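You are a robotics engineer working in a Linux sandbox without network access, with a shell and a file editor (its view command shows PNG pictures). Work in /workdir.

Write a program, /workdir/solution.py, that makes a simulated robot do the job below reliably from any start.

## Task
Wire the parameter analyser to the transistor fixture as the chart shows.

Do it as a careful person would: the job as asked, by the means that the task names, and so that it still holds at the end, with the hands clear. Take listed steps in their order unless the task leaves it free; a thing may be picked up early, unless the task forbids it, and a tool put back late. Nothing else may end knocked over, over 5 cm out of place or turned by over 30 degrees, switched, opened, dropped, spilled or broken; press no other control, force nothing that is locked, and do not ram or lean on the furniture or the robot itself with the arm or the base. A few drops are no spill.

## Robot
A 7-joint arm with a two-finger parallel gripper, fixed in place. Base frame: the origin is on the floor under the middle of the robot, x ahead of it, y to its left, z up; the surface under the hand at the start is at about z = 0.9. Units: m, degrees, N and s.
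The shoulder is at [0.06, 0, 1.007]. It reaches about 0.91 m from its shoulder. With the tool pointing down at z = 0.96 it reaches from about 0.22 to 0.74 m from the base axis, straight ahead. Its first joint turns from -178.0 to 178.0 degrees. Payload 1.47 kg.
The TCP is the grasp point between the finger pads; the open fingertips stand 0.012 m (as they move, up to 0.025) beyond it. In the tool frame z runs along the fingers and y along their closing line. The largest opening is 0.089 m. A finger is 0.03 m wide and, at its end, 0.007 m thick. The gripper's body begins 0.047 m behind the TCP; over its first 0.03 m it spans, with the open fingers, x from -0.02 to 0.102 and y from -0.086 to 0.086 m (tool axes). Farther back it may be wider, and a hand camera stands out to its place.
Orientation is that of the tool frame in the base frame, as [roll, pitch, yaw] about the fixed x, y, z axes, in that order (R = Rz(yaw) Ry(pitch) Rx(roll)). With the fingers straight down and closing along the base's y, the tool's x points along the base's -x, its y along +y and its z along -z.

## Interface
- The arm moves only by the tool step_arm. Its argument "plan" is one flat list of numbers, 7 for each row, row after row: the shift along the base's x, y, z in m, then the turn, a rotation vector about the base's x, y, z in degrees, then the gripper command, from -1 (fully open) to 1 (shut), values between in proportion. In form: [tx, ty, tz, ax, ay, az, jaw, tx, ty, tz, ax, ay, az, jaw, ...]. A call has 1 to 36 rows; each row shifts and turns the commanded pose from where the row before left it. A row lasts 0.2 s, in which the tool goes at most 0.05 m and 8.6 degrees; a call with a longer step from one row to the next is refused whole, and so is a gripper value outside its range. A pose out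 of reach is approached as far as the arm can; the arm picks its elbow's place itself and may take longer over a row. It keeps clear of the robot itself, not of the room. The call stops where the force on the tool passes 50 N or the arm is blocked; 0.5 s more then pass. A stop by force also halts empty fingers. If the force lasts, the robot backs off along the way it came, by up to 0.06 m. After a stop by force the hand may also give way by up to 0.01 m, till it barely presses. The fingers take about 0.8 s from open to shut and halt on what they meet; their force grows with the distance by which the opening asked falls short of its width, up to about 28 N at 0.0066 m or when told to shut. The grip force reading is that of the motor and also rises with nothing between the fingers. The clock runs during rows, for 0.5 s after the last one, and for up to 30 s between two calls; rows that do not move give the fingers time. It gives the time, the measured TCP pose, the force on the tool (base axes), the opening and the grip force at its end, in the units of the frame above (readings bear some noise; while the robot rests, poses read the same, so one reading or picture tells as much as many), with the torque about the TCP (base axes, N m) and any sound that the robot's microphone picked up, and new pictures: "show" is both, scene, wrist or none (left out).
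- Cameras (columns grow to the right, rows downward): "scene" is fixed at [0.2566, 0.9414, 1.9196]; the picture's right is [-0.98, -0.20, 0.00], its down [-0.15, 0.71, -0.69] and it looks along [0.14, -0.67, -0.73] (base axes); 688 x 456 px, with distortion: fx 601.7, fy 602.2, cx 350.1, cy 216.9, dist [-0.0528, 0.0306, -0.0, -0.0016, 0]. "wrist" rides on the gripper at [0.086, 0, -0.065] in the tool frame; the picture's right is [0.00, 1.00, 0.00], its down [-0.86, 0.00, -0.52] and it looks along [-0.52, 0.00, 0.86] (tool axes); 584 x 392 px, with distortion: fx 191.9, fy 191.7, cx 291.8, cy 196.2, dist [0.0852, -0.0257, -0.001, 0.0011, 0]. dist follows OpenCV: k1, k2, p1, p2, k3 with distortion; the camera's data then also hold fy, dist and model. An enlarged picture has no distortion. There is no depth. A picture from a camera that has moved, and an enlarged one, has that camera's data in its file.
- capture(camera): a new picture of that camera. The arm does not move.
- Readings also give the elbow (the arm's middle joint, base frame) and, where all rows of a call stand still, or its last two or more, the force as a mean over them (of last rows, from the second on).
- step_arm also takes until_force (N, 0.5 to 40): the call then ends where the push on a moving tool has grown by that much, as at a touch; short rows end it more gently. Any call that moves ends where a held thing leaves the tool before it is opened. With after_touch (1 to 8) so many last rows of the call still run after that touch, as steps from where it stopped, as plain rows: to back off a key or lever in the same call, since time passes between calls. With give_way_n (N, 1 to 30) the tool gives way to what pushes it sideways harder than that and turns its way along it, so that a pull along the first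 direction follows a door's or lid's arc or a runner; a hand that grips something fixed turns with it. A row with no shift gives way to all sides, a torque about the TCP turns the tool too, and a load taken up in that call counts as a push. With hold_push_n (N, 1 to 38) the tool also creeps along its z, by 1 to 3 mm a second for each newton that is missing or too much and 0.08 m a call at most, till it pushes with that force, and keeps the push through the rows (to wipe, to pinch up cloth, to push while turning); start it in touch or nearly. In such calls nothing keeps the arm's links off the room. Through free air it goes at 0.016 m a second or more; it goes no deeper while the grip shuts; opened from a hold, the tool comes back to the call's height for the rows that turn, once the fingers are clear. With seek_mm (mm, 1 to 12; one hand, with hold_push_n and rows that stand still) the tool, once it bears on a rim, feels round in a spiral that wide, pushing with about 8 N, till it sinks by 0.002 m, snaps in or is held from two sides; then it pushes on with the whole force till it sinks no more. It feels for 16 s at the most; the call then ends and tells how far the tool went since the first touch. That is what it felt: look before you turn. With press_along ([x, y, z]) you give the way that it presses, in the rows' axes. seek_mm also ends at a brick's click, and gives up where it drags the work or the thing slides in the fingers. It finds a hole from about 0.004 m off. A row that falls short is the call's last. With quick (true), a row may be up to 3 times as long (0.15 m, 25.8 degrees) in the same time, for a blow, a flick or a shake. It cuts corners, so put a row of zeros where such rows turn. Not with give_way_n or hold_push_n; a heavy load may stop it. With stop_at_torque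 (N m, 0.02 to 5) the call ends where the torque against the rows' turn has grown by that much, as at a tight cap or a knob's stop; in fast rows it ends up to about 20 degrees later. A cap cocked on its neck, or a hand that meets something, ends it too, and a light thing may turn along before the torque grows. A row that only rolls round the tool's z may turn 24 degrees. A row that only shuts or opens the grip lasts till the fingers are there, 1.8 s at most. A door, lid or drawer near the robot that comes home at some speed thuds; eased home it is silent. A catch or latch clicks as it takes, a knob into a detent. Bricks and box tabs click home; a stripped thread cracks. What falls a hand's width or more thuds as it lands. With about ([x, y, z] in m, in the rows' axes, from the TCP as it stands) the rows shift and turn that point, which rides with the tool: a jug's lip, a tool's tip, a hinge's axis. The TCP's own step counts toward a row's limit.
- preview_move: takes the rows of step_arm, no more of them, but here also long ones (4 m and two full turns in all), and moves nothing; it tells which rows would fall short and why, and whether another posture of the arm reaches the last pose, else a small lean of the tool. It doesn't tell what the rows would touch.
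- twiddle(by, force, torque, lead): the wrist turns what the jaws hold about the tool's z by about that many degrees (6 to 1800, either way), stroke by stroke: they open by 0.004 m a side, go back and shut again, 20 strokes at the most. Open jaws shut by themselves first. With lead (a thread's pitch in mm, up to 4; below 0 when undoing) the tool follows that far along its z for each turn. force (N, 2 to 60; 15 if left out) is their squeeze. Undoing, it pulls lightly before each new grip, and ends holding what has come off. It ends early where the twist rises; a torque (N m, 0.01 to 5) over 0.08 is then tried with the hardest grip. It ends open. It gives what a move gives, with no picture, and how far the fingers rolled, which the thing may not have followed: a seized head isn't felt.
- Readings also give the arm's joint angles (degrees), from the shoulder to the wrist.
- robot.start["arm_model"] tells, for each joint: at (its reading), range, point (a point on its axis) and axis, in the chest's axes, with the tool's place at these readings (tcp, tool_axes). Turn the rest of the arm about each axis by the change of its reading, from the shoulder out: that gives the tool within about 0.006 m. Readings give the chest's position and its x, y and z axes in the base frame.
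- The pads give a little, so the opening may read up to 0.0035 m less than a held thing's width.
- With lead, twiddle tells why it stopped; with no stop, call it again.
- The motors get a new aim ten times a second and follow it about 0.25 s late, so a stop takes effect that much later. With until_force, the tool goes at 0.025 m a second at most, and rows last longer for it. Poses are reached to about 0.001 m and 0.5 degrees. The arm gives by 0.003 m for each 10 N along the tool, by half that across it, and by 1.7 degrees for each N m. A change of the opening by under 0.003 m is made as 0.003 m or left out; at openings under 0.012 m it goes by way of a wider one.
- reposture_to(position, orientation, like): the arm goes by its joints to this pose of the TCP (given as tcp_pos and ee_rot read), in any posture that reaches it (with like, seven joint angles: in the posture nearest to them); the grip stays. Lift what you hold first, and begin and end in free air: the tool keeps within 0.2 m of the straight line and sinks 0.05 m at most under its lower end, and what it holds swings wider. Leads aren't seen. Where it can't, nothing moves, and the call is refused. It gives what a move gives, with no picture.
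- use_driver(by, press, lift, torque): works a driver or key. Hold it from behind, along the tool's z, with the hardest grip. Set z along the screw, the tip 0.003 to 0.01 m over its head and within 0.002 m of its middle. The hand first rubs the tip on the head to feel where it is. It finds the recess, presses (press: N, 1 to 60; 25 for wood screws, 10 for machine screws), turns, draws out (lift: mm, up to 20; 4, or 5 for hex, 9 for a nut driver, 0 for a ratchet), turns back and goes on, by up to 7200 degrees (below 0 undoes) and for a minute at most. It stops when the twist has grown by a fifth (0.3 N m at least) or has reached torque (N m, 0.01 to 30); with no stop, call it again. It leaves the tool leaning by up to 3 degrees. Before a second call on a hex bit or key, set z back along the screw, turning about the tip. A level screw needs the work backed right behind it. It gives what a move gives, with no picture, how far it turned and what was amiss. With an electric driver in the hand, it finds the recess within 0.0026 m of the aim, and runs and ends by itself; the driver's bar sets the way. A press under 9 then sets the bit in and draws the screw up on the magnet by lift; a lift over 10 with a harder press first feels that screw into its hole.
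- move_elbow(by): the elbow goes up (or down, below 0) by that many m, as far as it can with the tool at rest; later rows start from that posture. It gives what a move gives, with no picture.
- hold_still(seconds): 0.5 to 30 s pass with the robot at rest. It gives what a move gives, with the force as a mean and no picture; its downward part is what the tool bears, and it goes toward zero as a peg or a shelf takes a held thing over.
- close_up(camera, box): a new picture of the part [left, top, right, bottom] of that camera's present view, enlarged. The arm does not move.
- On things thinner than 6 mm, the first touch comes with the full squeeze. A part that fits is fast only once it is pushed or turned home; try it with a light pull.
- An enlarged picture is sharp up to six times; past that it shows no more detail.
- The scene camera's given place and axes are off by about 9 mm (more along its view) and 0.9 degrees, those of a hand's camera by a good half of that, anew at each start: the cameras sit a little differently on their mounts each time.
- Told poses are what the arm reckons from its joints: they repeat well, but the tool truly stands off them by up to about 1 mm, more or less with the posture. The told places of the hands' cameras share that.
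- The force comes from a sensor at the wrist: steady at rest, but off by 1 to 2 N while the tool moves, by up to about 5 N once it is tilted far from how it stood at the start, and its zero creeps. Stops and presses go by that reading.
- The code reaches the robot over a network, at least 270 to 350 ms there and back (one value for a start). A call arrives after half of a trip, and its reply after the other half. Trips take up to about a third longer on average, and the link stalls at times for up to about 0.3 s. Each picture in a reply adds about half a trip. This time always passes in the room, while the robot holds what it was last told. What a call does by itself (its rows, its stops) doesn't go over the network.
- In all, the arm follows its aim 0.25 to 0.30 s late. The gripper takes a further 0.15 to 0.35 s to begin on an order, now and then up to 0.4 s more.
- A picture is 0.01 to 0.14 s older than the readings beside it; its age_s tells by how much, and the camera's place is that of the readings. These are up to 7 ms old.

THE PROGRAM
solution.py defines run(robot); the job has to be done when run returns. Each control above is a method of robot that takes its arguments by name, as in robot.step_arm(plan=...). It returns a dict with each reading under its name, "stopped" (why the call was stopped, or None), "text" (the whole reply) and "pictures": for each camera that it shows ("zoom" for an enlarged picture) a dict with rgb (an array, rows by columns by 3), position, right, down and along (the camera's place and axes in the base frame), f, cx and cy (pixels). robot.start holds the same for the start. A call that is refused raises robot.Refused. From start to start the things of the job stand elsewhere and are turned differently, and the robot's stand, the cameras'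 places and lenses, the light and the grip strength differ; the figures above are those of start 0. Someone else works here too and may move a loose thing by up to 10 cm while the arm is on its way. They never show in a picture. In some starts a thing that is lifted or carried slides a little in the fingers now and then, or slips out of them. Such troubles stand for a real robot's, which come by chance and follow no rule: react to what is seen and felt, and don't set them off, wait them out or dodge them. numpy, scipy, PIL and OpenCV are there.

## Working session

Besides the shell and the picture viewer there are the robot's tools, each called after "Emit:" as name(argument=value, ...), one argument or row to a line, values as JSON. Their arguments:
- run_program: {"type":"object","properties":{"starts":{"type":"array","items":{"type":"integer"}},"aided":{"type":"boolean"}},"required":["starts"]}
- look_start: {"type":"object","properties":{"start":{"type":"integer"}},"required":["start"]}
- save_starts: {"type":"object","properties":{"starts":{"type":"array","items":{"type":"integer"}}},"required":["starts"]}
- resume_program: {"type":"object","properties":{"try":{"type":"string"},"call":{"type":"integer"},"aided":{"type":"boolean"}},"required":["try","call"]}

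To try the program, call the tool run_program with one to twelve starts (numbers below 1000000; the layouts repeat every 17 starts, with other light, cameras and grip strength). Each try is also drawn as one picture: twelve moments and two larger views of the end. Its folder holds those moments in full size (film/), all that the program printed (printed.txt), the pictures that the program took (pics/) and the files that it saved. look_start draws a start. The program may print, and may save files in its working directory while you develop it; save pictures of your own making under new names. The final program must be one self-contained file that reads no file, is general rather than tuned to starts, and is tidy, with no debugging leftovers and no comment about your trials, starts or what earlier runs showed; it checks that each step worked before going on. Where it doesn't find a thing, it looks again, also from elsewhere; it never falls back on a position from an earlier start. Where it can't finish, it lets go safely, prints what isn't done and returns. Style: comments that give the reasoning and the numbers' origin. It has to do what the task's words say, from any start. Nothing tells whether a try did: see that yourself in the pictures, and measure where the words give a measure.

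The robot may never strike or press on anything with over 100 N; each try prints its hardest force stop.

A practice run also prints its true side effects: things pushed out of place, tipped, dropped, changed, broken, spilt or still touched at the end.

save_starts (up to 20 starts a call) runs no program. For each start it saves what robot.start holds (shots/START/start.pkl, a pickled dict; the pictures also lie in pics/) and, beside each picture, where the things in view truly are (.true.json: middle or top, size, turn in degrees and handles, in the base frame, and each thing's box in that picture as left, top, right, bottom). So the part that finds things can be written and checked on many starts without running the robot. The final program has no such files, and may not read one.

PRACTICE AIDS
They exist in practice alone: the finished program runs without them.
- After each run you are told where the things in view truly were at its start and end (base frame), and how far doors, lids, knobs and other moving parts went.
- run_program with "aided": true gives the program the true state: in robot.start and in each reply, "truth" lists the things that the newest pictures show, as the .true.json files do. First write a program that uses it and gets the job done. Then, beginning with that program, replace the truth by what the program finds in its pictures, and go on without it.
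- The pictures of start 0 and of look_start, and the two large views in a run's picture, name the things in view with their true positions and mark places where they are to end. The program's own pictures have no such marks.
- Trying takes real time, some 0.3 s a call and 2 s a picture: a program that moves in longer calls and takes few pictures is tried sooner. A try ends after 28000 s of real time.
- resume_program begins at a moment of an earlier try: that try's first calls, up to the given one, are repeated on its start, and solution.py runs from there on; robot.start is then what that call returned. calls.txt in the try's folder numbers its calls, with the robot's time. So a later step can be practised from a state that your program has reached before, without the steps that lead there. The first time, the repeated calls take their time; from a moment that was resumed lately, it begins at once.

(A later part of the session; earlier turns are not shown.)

```bash
cd /workdir && cat src/f_handle.py
```

```text
# ---------------------------------------------------------------- handling leads on the table

# The hand takes a lying plug leaning this far toward its pin. Turned by a right angle, it then
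# leans 40 degrees the other way with the pin down, and the cord leaves freely beside the fingers.
PICK_TILT = 50
# The finger corner that is lowest in that lean, and the place along the plug where it goes.
FINGER_CORNER, CORNER_ALONG = np.array([-0.015, 0.0, 0.024]), -0.010
# What the opening reads with a plug gripped squarely, with one gripped anyhow, and with a cord.
SQUARE_HOLD, ANY_HOLD, CORD_HOLD = (0.0115, 0.0142), (0.010, 0.03), (0.0012, 0.0045)
# A free lead drags with under 1 N and the reading strays by 2 N; a box turns from 6 N on.
MOST_PULL = 4.5
# Upward, a cord may be pulled harder: it takes 17 N to lift a box's edge and 14 N to unplug a plug.
MOST_LIFT = 11
# A plug nearer than this to the line of the boxes' faces may have its cord under their edge.
TUCKED = 0.04
# How far a plug can lie from the socket of its other end with some slack left in the 0.6 m cord.
TETHER = 0.48


class Grasp:
    """A way to take what lies at a point of the table: the hand leans by tilt toward the azimuth,
    is rolled about that direction, and sets its lowest corner down this far along from the point."""

    def __init__(self, point, azimuth, tilt=PICK_TILT, roll=0, opening=0.022, along=CORNER_ALONG):
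        self.point, self.azimuth, self.tilt, self.roll = point, azimuth, tilt, roll
        self.opening, self.along = opening, along

    def pose(self, height=0.0, point=None, swing=0.0):
        """The tool's pose at this height over the grasp, or over another point and swung round."""
        way = heading(self.azimuth + swing)
        axes = turn(way, self.roll) @ lean(self.azimuth + swing, self.tilt)
        # Rolled, one finger's outer edge meets the table first.
        height += (self.opening / 2 + 0.007) * abs(np.sin(np.radians(self.roll)))
        return (self.point if point is None else point) + self.along * way + UP * height - axes @ FINGER_CORNER, axes

    def meets(self, points, margin=0.0015):
        """Which of these points lie in the fingers or between them."""
        place, axes = self.pose()
        x, y, z = np.abs((points - place) @ axes[:, 0]), np.abs((points - place) @ axes[:, 1]), (points - place) @ axes[:, 2]
        return np.any([(x < wide + margin) & (y < outer + margin) & (z < end + margin)
                       for _, wide, _, outer, _, end in hand_blocks(self.opening)[:2]], axis=0)


class Handler(Bench):
    """Finds leads on the table, takes them up and lays them down. side is +1 for left, -1 for right."""

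    def __init__(self, arm):
        super().__init__(arm)
        self.map = None
        # What the last close look showed of the other leads: their plugs, and points of their cords.
        self.plugs_near, self.cords_near = [], np.zeros((0, 3))
        self.tried_places = []

    def on_table(self, point):
        return np.r_[point[:2], self.table]

    def room(self, points):
        """Level distance from the nearer box."""
        return np.min([box.outside(points) for box in self.boxes], axis=0)

    def in_front(self, points):
        """Distance in front of the line of the nearer box's face."""
        analyser, fixture = self.boxes
        return -BOX_FRONT - np.where(analyser.outside(points) < fixture.outside(points),
                                     analyser.local(points)[..., 0], fixture.local(points)[..., 0])

    def beyond(self, points):
        """Distance outward from the boxes' outer sides, below 0 within their span."""
        analyser, fixture = self.boxes
        return np.maximum(analyser.local(points)[..., 1], -fixture.local(points)[..., 1]) - BOX_HALF_WIDTH

    def seated_ends(self, colour):
        return [(box, index) for box in self.boxes for index, plugged in box.plugged.items() if plugged == colour]

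    def tries(self, point, within=0.015):
        """How often a lead has been taken at this point; if it lies there still, another way is due."""
        return sum(np.linalg.norm((point - place)[:2]) < within for place in self.tried_places)

    def clearance(self, pose, opening):
        """How far the hand in this pose keeps from the boxes and the plugs that stand in them."""
        points = pose[0] + np.vstack([block_points(block, 0.01) for block in hand_blocks(opening)]) @ pose[1].T
        gaps = []
        for box in self.boxes:
            over = box.local(points)[:, 2]
            gaps.append(np.maximum(box.outside(points), over).min())
            for index in box.plugged:
                aside = np.linalg.norm((points - box.socket(index))[:, :2], axis=1)
                gaps.append(np.maximum(aside - 0.009, over - STANDING_HEIGHT).min())
        return min(gaps)

    def can_go(self, *poses):
        return self.chain.strain(self.arm.joints, poses, self.table) < 1

    def stage(self, *poses):
        """Take, high over the bench, the posture from which these poses go best; True if there is one."""
        start = self.high_pose(azimuth_of(poses[0][1][:, 0]))
        strain, joints = self.chain.best_posture([start, *poses], self.table)
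        log('strain', strain)
        return strain < 1 and self.arm.reposture(*start, joints)

    def withdraw(self):
        """Let go and lift the hand clear of everything."""
        arm = self.arm
        if arm.opening == 0.0:
            arm.grip(arm.width + 0.011)
        arm.shift(UP * max(self.table + 0.24 - arm.place[2], 0.0))

    def persist(self, step, attempts):
        """Repeat a step until it goes through; True if it did."""
        for _ in range(attempts):
            try:
                step()
                return True
            except Trouble as trouble:
                log('TROUBLE', trouble)
                self.withdraw()
        return False

    # -------- looking

    def overlook(self, aside=0.0):
        """From above: check the boxes, and map the table with a sharper picture of each half."""
        self.arm.opening = 0.012
        self.go_over()
        self.arm.move(self.high_pose(self.azimuth, aside))
        view = self.arm.look()
        if self.follow_boxes(view):
            self.arm.move(self.high_pose(self.azimuth, aside))
            view = self.arm.look()
        level = UP * (self.table + PLUG_WIDTH / 2)
        halves = [self.arm.look_at([self.ahead * ahead + self.left * left * side + level
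                                    for ahead in (0.26, 0.68) for left in (-0.03, 0.57)]) for side in (1, -1)]
        self.map = Patch([view, *halves], level_grid(self.ahead * 0.5 + level, self.azimuth, 0.32, 0.62, 0.0015), self.hidden)

    def mapped_plugs(self, colour):
        """What the map shows of this colour's plugs in front of the boxes or beside them, best first."""
        # A stretch of cord scores about 0.5, tape on the floor up to 0.65, and a plug over 0.7.
        least = np.where(self.map.on_bench(0.01), 0.5, 0.68)
        return [plug for plug in find_plugs(self.map, colour, 0.002, 0.5)
                if plug.score > self.map.at(least, plug.centre) and self.room(plug.centre) < 0.45
                and self.in_front(plug.centre) > -(BOX_FRONT + BOX_BACK) * (self.beyond(plug.centre) > 0)]

    def look_down(self, point, azimuth, half, then=()):
        """The table round a point from close above, in a posture that suits the poses to come; or None."""
        point = self.on_table(point) + UP * 0.008
        for toward, tilt, after in ((azimuth, 0, then), (azimuth, 0, ()), (self.azimuth, 0, ()), (self.azimuth, 25, ())):
            # The fingertips show just below the picture's middle, so the aim is a little short.
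            aim = point - 0.012 * heading(toward)
            pose = camera_pose(aim - max(0.21, 2.2 * half) * lean(toward, tilt)[:, 2], toward, tilt)
            if self.clearance(pose, 0.012) > 0.015 and self.stage(pose, *after) and self.arm.move(pose):
                grid = level_grid(point, toward, half, 1.45 * half, half / 120)
                view = self.arm.look_at(grid[::len(grid) - 1, ::grid.shape[1] - 1])
                self.arm.take_reading(view)
                return Patch([view], grid, self.hidden)
        return None

    def plugs_in(self, patch, colour):
        """The plugs of this colour in a close look; black and white ones must show their pin."""
        plugs = [plug for plug in find_plugs(patch, colour, 0.0007, 0.6 if colour in HUES else 0.5)
                 if colour in HUES or patch.shows_pin(plug)]
        # A plug's relief and cord, with their shadow, can pass for a second plug that points backward.
        return [plug for rank, plug in enumerate(plugs)
                if all(np.linalg.norm(plug.centre - better.point(-0.03)) > 0.025 for better in plugs[:rank])]

    def is_tucked(self, plug):
        return self.in_front(plug.centre) < TUCKED and self.tries(plug.centre) < 3

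    def locate(self, colour, side, then):
        """A lying plug of this colour, seen from close by, or None. A tucked one comes first, since
        pulling at its other end would jam it against a box; then the one on this side."""
        def merit(plug):
            return min(plug.score, 0.75) + 0.15 * side * (plug.centre @ self.left) + 0.2 * self.is_tucked(plug) * (plug.score > 0.6)

        for aside in (0.0, 0.2 * side, -0.2 * side):
            self.overlook(aside)
            plugs = self.mapped_plugs(colour)
            log('rough', [(p.centre, round(p.azimuth, 1), round(p.score, 2)) for p in plugs[:4]])
            for rough in sorted(plugs, key=merit, reverse=True)[:3]:
                patch = self.look_down(rough.centre, rough.azimuth, 0.06, then(rough))
                found = [plug for plug in (self.plugs_in(patch, colour) if patch else [])
                         if np.linalg.norm(plug.centre - rough.centre) < 0.035]
                log('close', [(p.centre, round(p.azimuth, 1), round(p.score, 2)) for p in found[:2]])
                if found:
                    self.plugs_near = [plug for other in COLOURS for plug in self.plugs_in(patch, other)
                                       if np.linalg.norm(plug.centre - found[0].centre) > 0.008]
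                    self.cords_near = patch.foreign(colour)
                    log('others', [(p.colour, p.centre, round(p.azimuth, 1), round(p.score, 2)) for p in self.plugs_near])
                    return found[0]
                self.withdraw()
        return None

    # -------- taking

    def feasible(self, grasp, then=()):
        tops = [np.c_[plug.top()[:, :2], np.minimum(plug.top()[:, 2], self.table + PLUG_WIDTH)] for plug in self.plugs_near]
        return (self.clearance(grasp.pose(), grasp.opening) > 0.005 and not any(grasp.meets(top).any() for top in tops)
                and self.can_go(grasp.pose(0.07), grasp.pose(), *then))

    def crowding(self, grasp):
        """About how many millimetres of other leads' cords lie under the fingertips or between them."""
        points = self.cords_near * [1, 1, 0] + UP * (self.table + CORD_WIDTH)
        return len(np.unique(np.rint(points[grasp.meets(points)] * 1000), axis=0)) / (CORD_WIDTH * 1000)

    def plug_grasps(self, plug, firm):
        """Grasps of a plug, best first. One that lies skew to the fingers squares itself as they shut.
        A firm grasp is good for plugging in; the others hold less, but do to move the plug."""
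        skews = (0, 10, -10, 20, -20, 30, -30)
        choices = (product([0], [PICK_TILT], [0], skews) if firm
                   else product((0, 180), (PICK_TILT, 30, 15, 0), (0, 10, -10, 15, -15, 20, -20), skews))
        for flip, tilt, roll, skew in sorted(choices, key=lambda c: c[0] / 180 - c[1] / 60 + abs(c[2]) / 4 + abs(c[3]) / 10):
            for opening in (0.022, 0.019):
                yield Grasp(self.on_table(plug.centre), plug.azimuth + flip + skew, tilt, roll, opening + 0.0004 * abs(skew))

    def cord_grasp(self, colour, near, apart=0.0):
        """A pinch of this colour's cord as near to a point as there is room, but this far from it."""
        self.go_over()
        patch = self.look_down(near, self.azimuth, 0.11)
        if not patch:
            raise Trouble(f"the {colour} cord is out of reach")
        self.plugs_near, self.cords_near = [], patch.foreign(colour)
        choices = []
        for point, azimuth in list(zip(*find_cord(patch, colour)))[::6]:
            distance = np.linalg.norm((point - near)[:2])
            for flip in (0, 180) if distance > apart and self.room(point) > 0.02 else ():
                grasp = Grasp(self.on_table(point), azimuth + flip, 0, 0, 0.013, FINGER_CORNER[0])
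                # Another cord under the fingertips would hold them off the table.
                choices.append((distance + 0.01 * min(self.crowding(grasp), 12) + 0.1 * self.tries(point)
                                + abs(wrap(grasp.azimuth - self.azimuth)) * 1e-4, grasp))
        for cost, grasp in sorted(choices, key=lambda choice: choice[0]):
            if self.feasible(grasp):
                log('cord grasp', grasp.point, grasp.azimuth, 'cost', cost, len(choices))
                return grasp
        raise Trouble(f"there is no room to pinch the {colour} cord")

    def take(self, grasp, hold):
        """Feel for the table, shut the fingers and check the opening; gives the view at that moment."""
        arm = self.arm
        log('take', grasp.point, 'az', round(grasp.azimuth), 'tilt', grasp.tilt, 'roll', grasp.roll, 'open', grasp.opening, 'crowding', round(self.crowding(grasp), 1))
        self.tried_places.append(grasp.point)
        arm.opening = grasp.opening
        if arm.move(grasp.pose(0.07), grasp.pose(0.022)):
            arm.move(grasp.pose(-0.005), step=0.003, until_force=3)
        landed = (arm.tcp - grasp.pose()[0])[2]
        log('landed', round(landed * 1000, 1))
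        # On a neighbouring cord the fingers still reach the plug; on a plug they don't.
        if landed < 0.007:
            # A cord that lies close beside the plug would come along, so the fingers shut above it.
            low = landed < 0.003 and hold is not CORD_HOLD
            over_cord = low and self.crowding(grasp) > 3
            arm.shift(UP * (0.0007 + CORD_WIDTH * over_cord))
            arm.grip(0.0, show="wrist")
            if arm.width > hold[1] and low and not over_cord:
                arm.grip(grasp.opening)
                arm.shift(UP * CORD_WIDTH)
                arm.grip(0.0, show="wrist")
            log('width', arm.width)
            if hold[0] < arm.width < hold[1]:
                return View(arm.reply["pictures"]["wrist"], arm.mount)
        raise Trouble("the fingers did not get hold of the lead")

    def carry(self, *poses, step=0.025, **options):
        """Move with a lead in the fingers; True if nothing stopped the arm."""
        arrived = self.arm.move(*poses, step=step, **options)
        if self.arm.width < CORD_HOLD[0]:
            raise Trouble("the lead slipped out")
        return arrived

    def draw(self, *poses, limit=MOST_PULL):
        """Carry a lead that may catch on something; False if it did, and then the pull is eased."""
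        start = self.arm.place
        if self.carry(*poses, step=0.02, until_force=limit):
            return True
        log('caught', self.arm.force, self.arm.tcp)
        back = (start - self.arm.place) * [1, 1, limit > MOST_PULL]
        self.arm.shift(back * 0.01 / max(np.linalg.norm(back), 0.01))
        return False

    def lay_down(self, grasp, point, swing=0.0):
        """Set the held lead down at a point, or short of it where its cord comes taut."""
        self.draw(grasp.pose(0.03, point, swing))
        self.arm.shift(UP * (grasp.pose(-0.003)[0] - self.arm.place)[2], step=0.004, until_force=2.5)
        self.withdraw()

    # -------- making room

    def free_place(self, plug, azimuth):
        """The least cluttered place nearby for a plug that is to lie at this azimuth."""
        grid, cell = self.map.grid, self.map.cell
        down, right = cell * np.mgrid[-30:31, -30:31]
        c, s = np.cos(np.radians(azimuth - self.map.azimuth)), np.sin(np.radians(azimuth - self.map.azimuth))
        window = np.float32((np.abs(down * c + right * s) < 0.035) & (np.abs(down * s - right * c) < 0.02))
        cover = np.maximum(self.map.anything(), 0.3 * ~self.map.seen)
        clutter = cv2.filter2D(np.float32(cover), -1, window / window.sum())
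        way = (grid - plug.centre) * [1, 1, 0]
        distance = np.linalg.norm(way, axis=-1)
        # The hand needs 9 cm in front of the boxes.
        allowed = self.map.on_bench(0.06) & (distance > 0.04) & (self.in_front(grid) > 0.09) & (self.in_front(grid) < 0.24)
        allowed &= self.beyond(grid) < max(self.beyond(plug.centre), 0.04)
        for box, index in self.seated_ends(plug.colour):
            allowed &= np.linalg.norm((grid - box.socket(index))[..., :2], axis=-1) < TETHER
        # Pushed backward, the cord would buckle and tip the plug.
        cost = 3 * clutter + distance + 1.5 * np.maximum(-way @ heading(azimuth), 0) + 10 * ~allowed
        return self.on_table(grid[np.unravel_index(np.argmin(cost), cost.shape)])

    def peel(self, grasp, plug):
        """Peel a held lead out from under a box's front edge. Rising by as much as it goes along the
        cord, the hand stands right over the pinch whenever the cord comes taut; so the box stays."""
        along = -self.left * np.sign(heading(plug.azimuth) @ self.left)
        start = grasp.point - self.ahead * max(0.035 - self.in_front(grasp.point), 0.0)
        # A box is 0.3 m wide.
        for length in (0.33, 0.27, 0.2):
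            path = [grasp.pose(0.03 + rise, start + rise * (along - self.ahead / 4)) for rise in (0.02, length)]
            if self.can_go(*path):
                log('peel', length)
                self.draw(*path, limit=MOST_LIFT)
                return

    def relocate(self, plug):
        """Move a plug to where the hand can take it firmly: by its body, or else by its cord."""
        # It lies best along the bench, pointing away from where the rest of its lead is.
        seated = [box for box, _ in self.seated_ends(plug.colour)]
        side = (1 if seated[0] is self.boxes[1] else -1) if seated else np.sign(wrap(plug.azimuth - self.azimuth))
        error = wrap(self.azimuth + 90 * side - plug.azimuth)
        swing = np.clip(error - np.clip(error, -15, 15), -75, 75)
        place = self.free_place(plug, plug.azimuth + swing)
        log('relocate to', place, 'swing', swing, 'failures', self.tries(plug.centre))
        for grasp in self.plug_grasps(plug, False) if self.tries(plug.centre) % 3 < 2 else ():
            if self.feasible(grasp, [grasp.pose(0.03, place, swing)]):
                self.take(grasp, ANY_HOLD)
                break
        else:
            self.withdraw()
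            self.tried_places.append(plug.centre)
            grasp = self.cord_grasp(plug.colour, plug.point(-0.02), 0.035)
            self.take(grasp, CORD_HOLD)
            # Near its plug the cord is stiff enough to take the plug along.
            place, swing = self.on_table(grasp.point + place - plug.centre), 0.0
        # Straight out from the boxes first, so as not to cut a corner.
        out = grasp.point - self.ahead * max(0.06 - self.in_front(grasp.point), 0.0)
        if not self.draw(grasp.pose(0.006), grasp.pose(0.02, out), grasp.pose(0.03, place, swing)):
            self.peel(grasp, plug)
        self.lay_down(grasp, place, swing)

    def haul(self, colour):
        """Draw a lead into the open by its cord, when its plug is hidden, lies on a box or hangs off the table."""
        anchors = [box.socket(index) for box, index in self.seated_ends(colour)] or [box.centre for box in self.boxes]
        goal = self.on_table(np.mean(anchors, axis=0) - self.ahead * (BOX_FRONT + 0.17))
        points = find_cord(self.map, colour)[0]
        points = points[(self.in_front(points) > 0.05) & (self.map.at(self.map.on_bench(0.04), points) > 0.5)]
        if not len(points):
            raise Trouble(f"the {colour} lead was not found")
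        # What is farthest from the goal is nearest to the loose end. Places that led to nothing are passed over.
        merits = [min(np.linalg.norm(point - goal), TETHER) - self.tries(point, 0.05) for point in points]
        self.tried_places.append(points[np.argmax(merits)])
        grasp = self.cord_grasp(colour, self.tried_places[-1])
        self.take(grasp, CORD_HOLD)
        # Held high, the cord draws its plug over whatever else stands on the box.
        self.draw(grasp.pose(0.04), grasp.pose(0.14, (grasp.point + goal) / 2), grasp.pose(0.1, goal))
        self.lay_down(grasp, goal)
```

```bash
cd /workdir && cat src/g_wire.py src/h_free.py src/j_main.py src/dev.py
```

```text
# ---------------------------------------------------------------- plugging in

# Where the pin's tip stands in the tool frame after a firm grasp, and how deep it goes when seated.
USUAL_TIP, SEATED_DEPTH = np.array([0.0125, 0.0, 0.0495]), 0.0135
# A plug that runs true clicks home at 10 to 19 N. From about 34 N it slides in the fingers, and the
# bent arm would drive them onto the box; so a plug that resists is gripped anew, not forced.
PUSH_LIMITS = (19, 22, 26)
# The arm yields about half a millimetre for each newton; a little less is safe to correct by.
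YIELD = np.array([0.00025, 0.00025, 0.00045])


class Wirer(Handler):
    """Takes plugs to their sockets."""

    def route(self, box, index, azimuth, tip):
        """Poses that bring a plug, taken at this azimuth, from the front to just over its socket."""
        # Twenty degrees off square keep the last joint off its stop.
        axes = lean(box.azimuth + (160 if wrap(azimuth - self.azimuth) > 0 else -160), PICK_TILT - 90)
        over = box.socket(index) - axes @ tip
        return [(over + UP * 0.07 - heading(box.azimuth) * 0.12, axes), (over + UP * 0.07, axes), (over + UP * 0.014, axes)]

    def push(self, zero, limit, top):
        """Push the held plug down step by step; top is the hand's height with the pin on the box's top.
        Gives 'seated', 'stuck' or 'missed'."""
        arm = self.arm
        square = arm.axes
        arm.shift(-UP * 0.022, step=0.003, until_force=2.5)
        record, rocked = [], False
        for _ in range(18):
            if not rocked and (arm.force - zero)[2] > 13:
                # A pin that is a little askew binds; rocking it round lets it find its line.
                rocked, pivot = True, arm.place + arm.axes @ USUAL_TIP + UP * 0.006
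                tilts = [turn(heading(way), 2.0) for way in range(0, 361, 45)] + [np.eye(3)]
                arm.move(*[(pivot + tilt @ (arm.place - pivot), tilt @ arm.axes) for tilt in tilts], step=0.001)
                record.append('R')
            else:
                # The arm bends under the push. Following the side force and undoing the turn keep the pin square.
                bent = Rotation.from_matrix(square @ arm.tool_axes.T).as_rotvec(degrees=True)
                arm.send([np.r_[(arm.force - zero) * YIELD * [1, 1, 0] - UP * 0.0025, 0.8 * bent]])
            force, depth = (arm.force - zero)[2], top - arm.tcp[2]
            record.append(f"{depth * 1000:.1f}:{force:.0f}({np.hypot(*(arm.force - zero)[:2]):.0f})")
            # In its socket the pin goes 4 mm deep at once, and 8 mm by about 10 N.
            missed = force > (8 if depth < 0.0025 else 15) and depth < 0.006
            if "snap" in arm.heard or missed or force > limit or depth > SEATED_DEPTH + 0.006 or arm.width < SQUARE_HOLD[0]:
                break
        # Take the strain out of the arm, short of pulling at the plug.
        for _ in range(2):
            arm.move((arm.place + (arm.force - zero - UP * 2) * YIELD, square), step=0.01)
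        result = "seated" if "snap" in arm.heard else "missed" if missed else "stuck"
        log('push', result, *record)
        return result

    def seat(self, tip, box, index):
        """Get the plug that is held over a socket into it: 'seated', or what went wrong."""
        arm, axes, back = self.arm, self.arm.axes, heading(box.azimuth)
        # Between the pads the plug can be out of place only along the hand.
        along = np.cross(axes[:, 1], UP)
        along *= np.sign(along @ back)
        zero, arm.heard = arm.force, ""

        def pin_at(offset, height):
            return box.socket(index) + offset + UP * height - axes @ tip, axes

        def lift(height):
            self.carry((np.r_[arm.place[:2], pin_at(0.0, height)[0][2]], axes), step=0.005)

        def go_exactly(pose):
            arm.take_reading(arm.look())
            arm.move(pose, step=0.005)

        # A touch on the top tells how far the pin reaches; a plug that has slid far is taken anew.
        self.carry(pin_at(back * 0.018, 0.009))
        arm.move(pin_at(back * 0.018, -0.008), step=0.002, until_force=3)
        longer = (arm.tcp - pin_at(back * 0.018, 0.0)[0])[2]
        log('touch', round(longer * 1000, 1))
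        if not -0.005 < longer < 0.007:
            return "it sits badly in the fingers"
        tip = tip - UP @ axes * longer
        for sweep in (0.0, -0.04, 0.022):
            if sweep:
                # A cord across the socket keeps the plug from seating; the pin brushes it aside.
                lift(0.01)
                self.carry(*[pin_at(-back * np.sign(sweep) * 0.018, height) for height in (0.01, 0.0015)], step=0.005)
                self.carry(pin_at(back * sweep, 0.0015), step=0.005, until_force=3)
                log('swept', sweep)
            # The socket draws in a pin from 2 mm off, so these steps leave no gap.
            for offset in (0, 0.003, -0.003, 0.006, -0.006, 0.009, -0.009):
                lift(0.006)
                self.carry(pin_at(along * offset, 0.006), step=0.01)
                go_exactly(pin_at(along * offset, 0.006))
                result = self.push(zero, PUSH_LIMITS[0], pin_at(0.0, 0.0)[0][2])
                if result != "missed":
                    break
            for limit in PUSH_LIMITS[1:]:
                if result == "stuck" and arm.width > SQUARE_HOLD[0]:
                    # Let go, the plug stands up straight in its socket, about 10 mm deep.
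                    arm.grip(0.021)
                    tip = USUAL_TIP
                    go_exactly(pin_at(0.0, -0.0095))
                    arm.grip(0.0)
                    result = self.push(zero, limit, pin_at(0.0, 0.0)[0][2])
            if result != "stuck":
                break
        return result

    def insert(self, grasp, tip, box, index):
        """Seat the held plug in its socket and leave it there; if it won't go, lay it back."""
        arm = self.arm
        front, high, over = self.route(box, index, grasp.azimuth, tip)
        axes, result = over[1], "the lead is caught"
        if self.draw(grasp.pose(0.04), front) and arm.width < SQUARE_HOLD[1]:
            if self.draw(high, over):
                result = self.seat(tip, box, index)
            if result == "seated":
                arm.grip(0.024)
                arm.move((arm.place - axes[:, 2] * 0.05, axes), (arm.place - axes[:, 2] * 0.11 + UP * 0.09, axes))
                return
            self.carry((np.r_[arm.place[:2], high[0][2]], axes), step=0.01)
            self.draw(front)
        self.lay_down(grasp, grasp.point)
        raise Trouble(f"the plug did not go into the {box.name}: {result}")

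    def connect(self, colour, box, index):
        """One attempt to get one of this lead's plugs into a socket, or at least nearer to that."""
        def onward(grasp):
            return [grasp.pose(0.04), *self.route(box, index, grasp.azimuth, USUAL_TIP)]

        def foreseen(plug):
            grasp = next(self.plug_grasps(plug, True))
            return [grasp.pose(), *onward(grasp)]

        plug = self.locate(colour, 1 if box is self.boxes[0] else -1, foreseen)
        if not plug:
            return self.haul(colour)
        ready = not (self.is_tucked(plug) or self.tries(plug.centre) % 4)
        grasp = next((grasp for grasp in self.plug_grasps(plug, True) if ready and self.feasible(grasp, onward(grasp))), None)
        if not grasp:
            return self.relocate(plug)
        view = self.take(grasp, SQUARE_HOLD)
        tip = grasp.point + PIN_TIP * heading(grasp.azimuth) + UP * PLUG_WIDTH / 2
        tip = (tip - view.tcp) @ view.tool_axes * [1, 0, 1]
        log('tip', tip * 1000)
        self.insert(grasp, tip, box, index)
        box.plugged[index] = colour

    def wire(self, ends):
        """Make these connections (colour, box, socket) in turn; one that keeps resisting is left open."""
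        for colour, box, index in ends:
            for _ in range(8):
                if index not in box.plugged:
                    log('=====', colour, box.name, index)
                    self.persist(lambda: self.connect(colour, box, index), 1)

    def in_order(self, ends):
        """The connections lead by lead, from the boxes outward, so that no loose lead gets buried."""
        self.overlook()
        plugs = {colour: self.mapped_plugs(colour)[:2] for colour in COLOURS}

        def rank(end):
            colour, box, index = end
            places = np.array([plug.centre for plug in plugs[colour]] or [np.zeros(3)])
            # The end goes first that drags the other plug the least.
            return (not self.seated_ends(colour), self.in_front(places).mean(), colour,
                    np.linalg.norm(places - box.socket(index), axis=1).max())

        return sorted(ends, key=rank)

    def stands(self, view, box, index, colour):
        """Whether a view from the front shows a plug of this colour upright in a socket."""
        ahead, left = heading(box.azimuth), heading(box.azimuth + 90)
        face = (box.socket(index) - ahead * PLUG_WIDTH / 2 + UP * np.linspace(0.003, 0.026, 24)[:, None, None]
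                + left * np.linspace(-0.004, 0.004, 9)[:, None])
        table = level_grid(self.on_table(box.point(-BOX_FRONT - 0.025, 0.0)), box.azimuth, 0.02, BOX_HALF_WIDTH, 0.004)
        tone = view.sample(face)[0] / np.median(view.sample(table)[0], axis=(0, 1))
        hue, chroma = hue_and_chroma(tone)
        coloured = chroma > 0.3 * tone.max(-1).clip(0.45)
        if colour in HUES:
            right = coloured & (np.abs(wrap(hue - HUES[colour][0])) < HUES[colour][1])
        else:
            right = ~coloured & ((tone.mean(-1) < 0.55) if colour == "black" else (tone.mean(-1) > 0.9))
        bare = spot_socket(view, box.socket(index), 0.002)[1]
        log('stands', box.name, index, colour, round(right.mean(), 2), round(bare, 2), np.median(tone, axis=(0, 1)))
        # A box's top can pass for white or blue, but then its socket shows too.
        return right.mean() > 0.4 and bare < 0.85

    def inspect(self, box):
        """The sockets in which the plug is no longer seen; cords may hide one, so look from three sides."""
        doubtful = dict(box.plugged)
        self.go_over()
        for aside in (0.0, 0.1, -0.1):
            if doubtful:
                self.arm.move(camera_pose(box.point(-0.22, aside) + UP * 0.24, box.azimuth, 28))
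                view = self.arm.look_at(np.vstack([box.corners(), self.on_table(box.point(-BOX_FRONT - 0.05, 0.0))]))
                doubtful = {index: colour for index, colour in doubtful.items() if not self.stands(view, box, index, colour)}
        return list(doubtful)


# ---------------------------------------------------------------- a cord that is caught under a box

# The boxes stand on four low feet, this far in from the corners. A cord that runs behind a front
# foot can't be drawn out, since its plug is thicker than the gap under the box. So the box is
# tipped on its rear feet and slid back until its front feet have stepped over the cord.
FOOT_INSET = 0.02
FOOT_ASIDE = BOX_HALF_WIDTH - FOOT_INSET
WHEELBASE = BOX_BACK - FOOT_INSET
# Tipped by this many degrees, a box rests on its rear edge too. Then it slides without jerks.
STEP_TILT = 15
# The handle is a plug in the middle socket, held high on its body at this place between the pads.
HANDLE_HEIGHT, HANDLE_PAD = 0.023, np.array([0.0, 0.0, 0.012])
# Lift alone would take about what a seated plug holds, 14 N. So the pads face nearly fore and aft,
# and add a tipping moment by turning ahead of the box by the plug's play in its socket (degrees).
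HANDLE_SWING, HANDLE_LEAN, HANDLE_PLAY = 60, 30, 6
# A box of 34 N slides under 20 N; much more means that it has met something.
MOST_DRAG = 30


class Freer(Wirer):
    """Frees a lead that is caught under a box."""

    def plugs_beside(self, box, side):
        """The plugs on the table at this side of a box, best first."""
        self.go_over()
        patch = self.look_down(box.point(-0.03, side * (BOX_HALF_WIDTH + 0.05)), self.azimuth, 0.11)
        plugs = [plug for colour in COLOURS for plug in find_plugs(patch, colour, 0.001, 0.55)] if patch else []
        log('beside', [(p.colour, box.local(p.centre)[:2], round(p.azimuth, 1), round(p.score, 2)) for p in plugs])
        return sorted(plugs, key=lambda plug: -plug.score)

    def caught_plug(self, box, side):
        """A plug at this side of a box whose cord runs under the box, or None."""
        for plug in self.plugs_beside(box, side):
            if (box.local(plug.centre)[0] > -BOX_FRONT and box.outside(plug.centre) > 0.012
                    and min(box.outside(plug.point(along)) for along in (-0.06, -0.1, -0.14)) < -0.005):
                return plug
        return None

    def track(self, box, shift):
        """Measure a box from the hand that holds it, after that has moved by this much."""
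        view = self.arm.look()
        box.pose[:3] += shift
        guess = box.pose.copy()
        # The plug swivels in its socket, so the hand doesn't know how the box has turned.
        for swing in (0, 6, -6, 12, -12):
            box.pose = guess + [0, 0, 0, swing, 0]
            sightings = [seen for seen in sightings_in(view, self.boxes, 0.008) if self.boxes[seen[1]] is box]
            if len(sightings) > 1:
                adjust(sightings, self.boxes, self.arm.mount, False)
                return
        box.pose = guess
        log('unseen')

    def slide(self, box, side, goal, tilt):
        """Slide a box to a goal pose by the plug in its middle socket, tipped by this much."""
        arm, level = self.arm, box.centre[2]
        back, left = heading(box.azimuth), heading(box.azimuth + 90)
        square = lean(box.azimuth + side * HANDLE_SWING, HANDLE_LEAN)
        across_pads = side * heading(box.azimuth + side * HANDLE_SWING)
        handle = box.centre + UP * HANDLE_HEIGHT

        def arc(angle, height):
            """How tipping moves a point at this height over the sockets."""
            lever = UP * (box.height + height) - back * WHEELBASE
            return turn(left, angle) @ lever - lever

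        def hand(point, angle=0.0, lead=0.0):
            """The tool's pose on a handle that would be at this point if the box stood flat."""
            axes = turn(left, angle) @ turn(across_pads, lead) @ square
            return point + arc(angle, HANDLE_HEIGHT) - axes @ HANDLE_PAD, axes

        def held():
            return arm.tcp + arm.tool_axes @ HANDLE_PAD

        def tipped():
            return np.degrees(max(box.centre[2] - level, 0.0) / WHEELBASE) * (tilt > 0)

        approach = [hand(handle - square[:, 2] * 0.06 + UP * 0.07), hand(handle - square[:, 2] * 0.06)]
        if not self.stage(*approach, hand(handle), hand(goal[:3] + UP * HANDLE_HEIGHT, tilt)):
            raise Trouble(f"the {box.name} is out of reach")
        arm.opening = 0.032
        if not (arm.move(*approach) and arm.move(hand(handle), step=0.005, until_force=6)):
            raise Trouble(f"the way to the {box.name} is blocked")
        zero, arm.heard = arm.force, ""
        arm.grip(0.0)
        last, aim = held(), handle.copy()
        log('handle', arm.width, (arm.force - zero).round(1))
        try:
            if not ANY_HOLD[0] < arm.width < ANY_HOLD[1]:
                raise Trouble(f"the plug in the {box.name} was not gripped")
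            if tilt:
                # The arm gives a few millimetres under the load.
                aim += back * 0.003 + UP * 0.002
                arm.move(hand(aim, 0, HANDLE_PLAY), hand(aim, tilt / 2, HANDLE_PLAY), hand(aim, tilt, HANDLE_PLAY / 2), step=0.0015)
            for _ in range(30):
                self.track(box, held() - last)
                last, load = held(), zero - arm.force
                missing = (goal[:3] - box.centre + arc(tipped(), 0.0)) * [1, 1, 0]
                log('go', 'miss', (missing[:2] * 1000).round(1), 'tipped', round(tipped(), 1), 'hand', round((last - handle)[2] * 1000, 1), 'yaw', round(box.azimuth - goal[3], 1),
                    'load', load.round(1), 'w', arm.width, arm.heard)
                if "pop" in arm.heard or np.linalg.norm(load) > MOST_DRAG:
                    raise Trouble("the plug came out" if "pop" in arm.heard else f"the {box.name} is stuck")
                if tipped() < 0.35 * tilt:
                    raise Trouble(f"the {box.name} did not tip")
                if missing @ back * np.sign((goal[:3] - handle) @ back) < 0.003:
                    return
                if tilt:
                    # On its rear feet the box steers like a trailer that is pushed by its drawbar.
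                    steer = -1.5 * WHEELBASE * np.radians(goal[3] - box.azimuth) / max(missing @ back, 0.015)
                    aim += min(missing @ back, 0.006) * (heading(box.azimuth) + heading(box.azimuth + 90) * np.clip(steer, -0.6, 0.6))
                else:
                    aim += missing * min(0.012 / np.linalg.norm(missing), 1)
                arm.move(hand(aim, tilt, HANDLE_PLAY / 2 * (tilt > 0)), step=0.003)
            raise Trouble(f"the {box.name} did not get there")
        finally:
            # However far the box has come, set it down there and take the strain out of the arm.
            angle = tipped()
            box.pose[:3] -= arc(angle, 0.0)
            aim = held() - arc(angle, HANDLE_HEIGHT)
            arm.move(hand(aim, angle / 2), hand(aim), step=0.002)
            for _ in range(3):
                log('ease', (arm.force - zero).round(1), arm.heard)
                if np.linalg.norm(arm.force - zero) > 4:
                    arm.shift((arm.force - zero) * YIELD)
            arm.grip(0.032)
            arm.move((arm.place - square[:, 2] * 0.06, square), (arm.place - square[:, 2] * 0.06 + UP * 0.08, square))
            self.overlook()
            self.measure(box, box.pose)

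    def lies_in_front(self, box, colour):
        """Whether this cord is seen to pass in front of a box's left and of its right front foot."""
        self.go_over()
        self.face(self.on_table(box.point(-BOX_FRONT, 0.0)), self.azimuth, 25, 0.3)
        grid = level_grid(self.on_table(box.point(-BOX_FRONT - 0.05, 0.0)) + UP * 0.002, box.azimuth, 0.05, BOX_HALF_WIDTH + 0.02, 0.0008)
        patch = Patch([self.arm.look_at(grid[::len(grid) - 1, ::grid.shape[1] - 1])], grid, lambda view, points: box.outside(points) < 0.001)
        found = (patch.paint(colour) > 0.4).any(axis=0)
        across = box.local(grid[0])[:, 1]
        shares = np.array([found[np.abs(across - side * FOOT_ASIDE) < 0.02].mean() for side in (1, -1)])
        log('in front', shares)
        return shares > 0.7

    def step_over(self, box, side, plug, handle):
        """Step a box back over the cord of this plug and slide it home again; True if the cord is free."""
        home = box.pose.copy()
        # A lead lies nearly straight. Each foot goes so far that its line shows in front of the box.
        near, far = box.local(np.array([plug.centre, plug.point(-0.3)]))
        line = near[0] + (np.array([FOOT_ASIDE, -FOOT_ASIDE]) - near[1]) * (far[0] - near[0]) / (far[1] - near[1])
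        steps = np.clip(line + BOX_FRONT + 0.008, 0.02, 0.09)

        def move_box(steps, tilt):
            goal = home + np.r_[heading(home[3]) * steps.mean(), np.degrees((steps[1] - steps[0]) / (2 * FOOT_ASIDE)), 0]
            log('===== slide', steps, tilt)
            self.wire([handle])
            if handle[2] in box.plugged:
                self.slide(box, side, goal, tilt)

        feet = np.array([FOOT_ASIDE, -FOOT_ASIDE])
        for _ in range(4):
            # A box that stops short may have gone far enough, so the cord decides.
            self.persist(lambda: move_box(steps, STEP_TILT), 1)
            clear = self.lies_in_front(box, plug.colour)
            if clear.all():
                break
            steps = (box.point(0.0, feet) - box.point(0.0, feet, home)) @ heading(home[3]) + np.where(clear, 0.006, 0.018)
        # On the way home the feet push the cord ahead of them; going a little too far leaves it in the open.
        for back in (-0.015, 0.015):
            self.persist(lambda: move_box(np.full(2, back), 0), 3)
        return clear.all()

    def free_leads(self, ends):
        """Free any lead that runs under a box from its outer side; gives the colours that stay caught."""
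        caught = []
        for box, side in zip(self.boxes, (1, -1)):
            plug = self.caught_plug(box, side)
            if plug and not self.step_over(box, side, plug, next(end for end in ends if end[1:] == (box, SOCKETS // 2))):
                caught.append(plug.colour)
        return caught


# ---------------------------------------------------------------- the job

def wire_as_charted(worker):
    """Do the job; gives the connections (colour, box, socket) that are still open."""
    worker.survey()
    chart = read_chart(worker)
    log('CHART', chart)
    ends = [(colour, box, index) for colour, *sockets in chart for box, index in zip(worker.boxes, sockets)]
    caught = worker.free_leads(ends)
    for _ in range(3):
        worker.wire(worker.in_order([end for end in ends if end[0] not in caught]))
        worker.overlook()
        for box in worker.boxes:
            for index in worker.inspect(box):
                del box.plugged[index]
        still_open = [(colour, box, index) for colour, box, index in ends if index not in box.plugged]
        if all(colour in caught for colour, _, _ in still_open):
            break
    return still_open


def run(robot):
    worker = Freer(Arm(robot))
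    try:
        missing = [f"the {colour} lead is not in the {box.name}'s socket {index + 1} from the left"
                   for colour, box, index in wire_as_charted(worker)]
    except (Trouble, robot.Refused) as trouble:
        missing = [f"the wiring is unfinished, because {trouble}"]
    worker.withdraw()
    worker.go_over()
    print("Not done: " + "; ".join(missing) if missing else "All seven leads are wired as the chart shows.")


# ---- dev only
_LOG = open('log.txt', 'w')
def log(*a):
    print(*a, file=_LOG, flush=True)
_CALLS = [0]
class _Proxy:
    def __init__(s, robot): s.r = robot; s.start = robot.start; s.Refused = robot.Refused
    def __getattr__(s, name):
        f = getattr(s.r, name)
        def call(**kw):
            _CALLS[0] += 1
            try: r = f(**kw)
            except s.r.Refused as e:
                log('   .', _CALLS[0], name, 'REFUSED', e); raise
            if 'tcp_pos' in r and name not in ('capture', 'close_up'):
                extra=[l for l in r['text'].split('\n') if l.split(':')[0] not in ('t','tcp_pos','ee_rot','wrist_force','moment','gripper_width','grip_force','joint angles','elbow','chest position','chest axes','mean force') and 'joints allow' not in l and not l.startswith('stopped') and 'picture' not in l]
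                log('   .', _CALLS[0], name[:4], r['t'], r['tcp_pos'], 'F', r['wrist_force'], 'w', r['gripper_width'], 'q', [int(v) for v in r['joint angles']], (r['stopped'] or '')[:60], *extra, '[pic]' if r.get('pictures') else '')
            else: log('   .', _CALLS[0], name, kw.get('camera'))
            return r
        return call
np.set_printoptions(precision=4, suppress=True, linewidth=200)
def scene_zoom(w, point, half=150):
    v = View(w.arm.robot.start['pictures']['scene']); u = v.project(point); H, W = v.rgb.shape[:2]; hv = half * H / W
    x = np.clip(u[0], half, W - half); y = np.clip(u[1], hv, H - hv)
    w.arm.robot.close_up(camera='scene', box=[int(x - half), int(y - hv), int(x + half), int(y + hv)])
```

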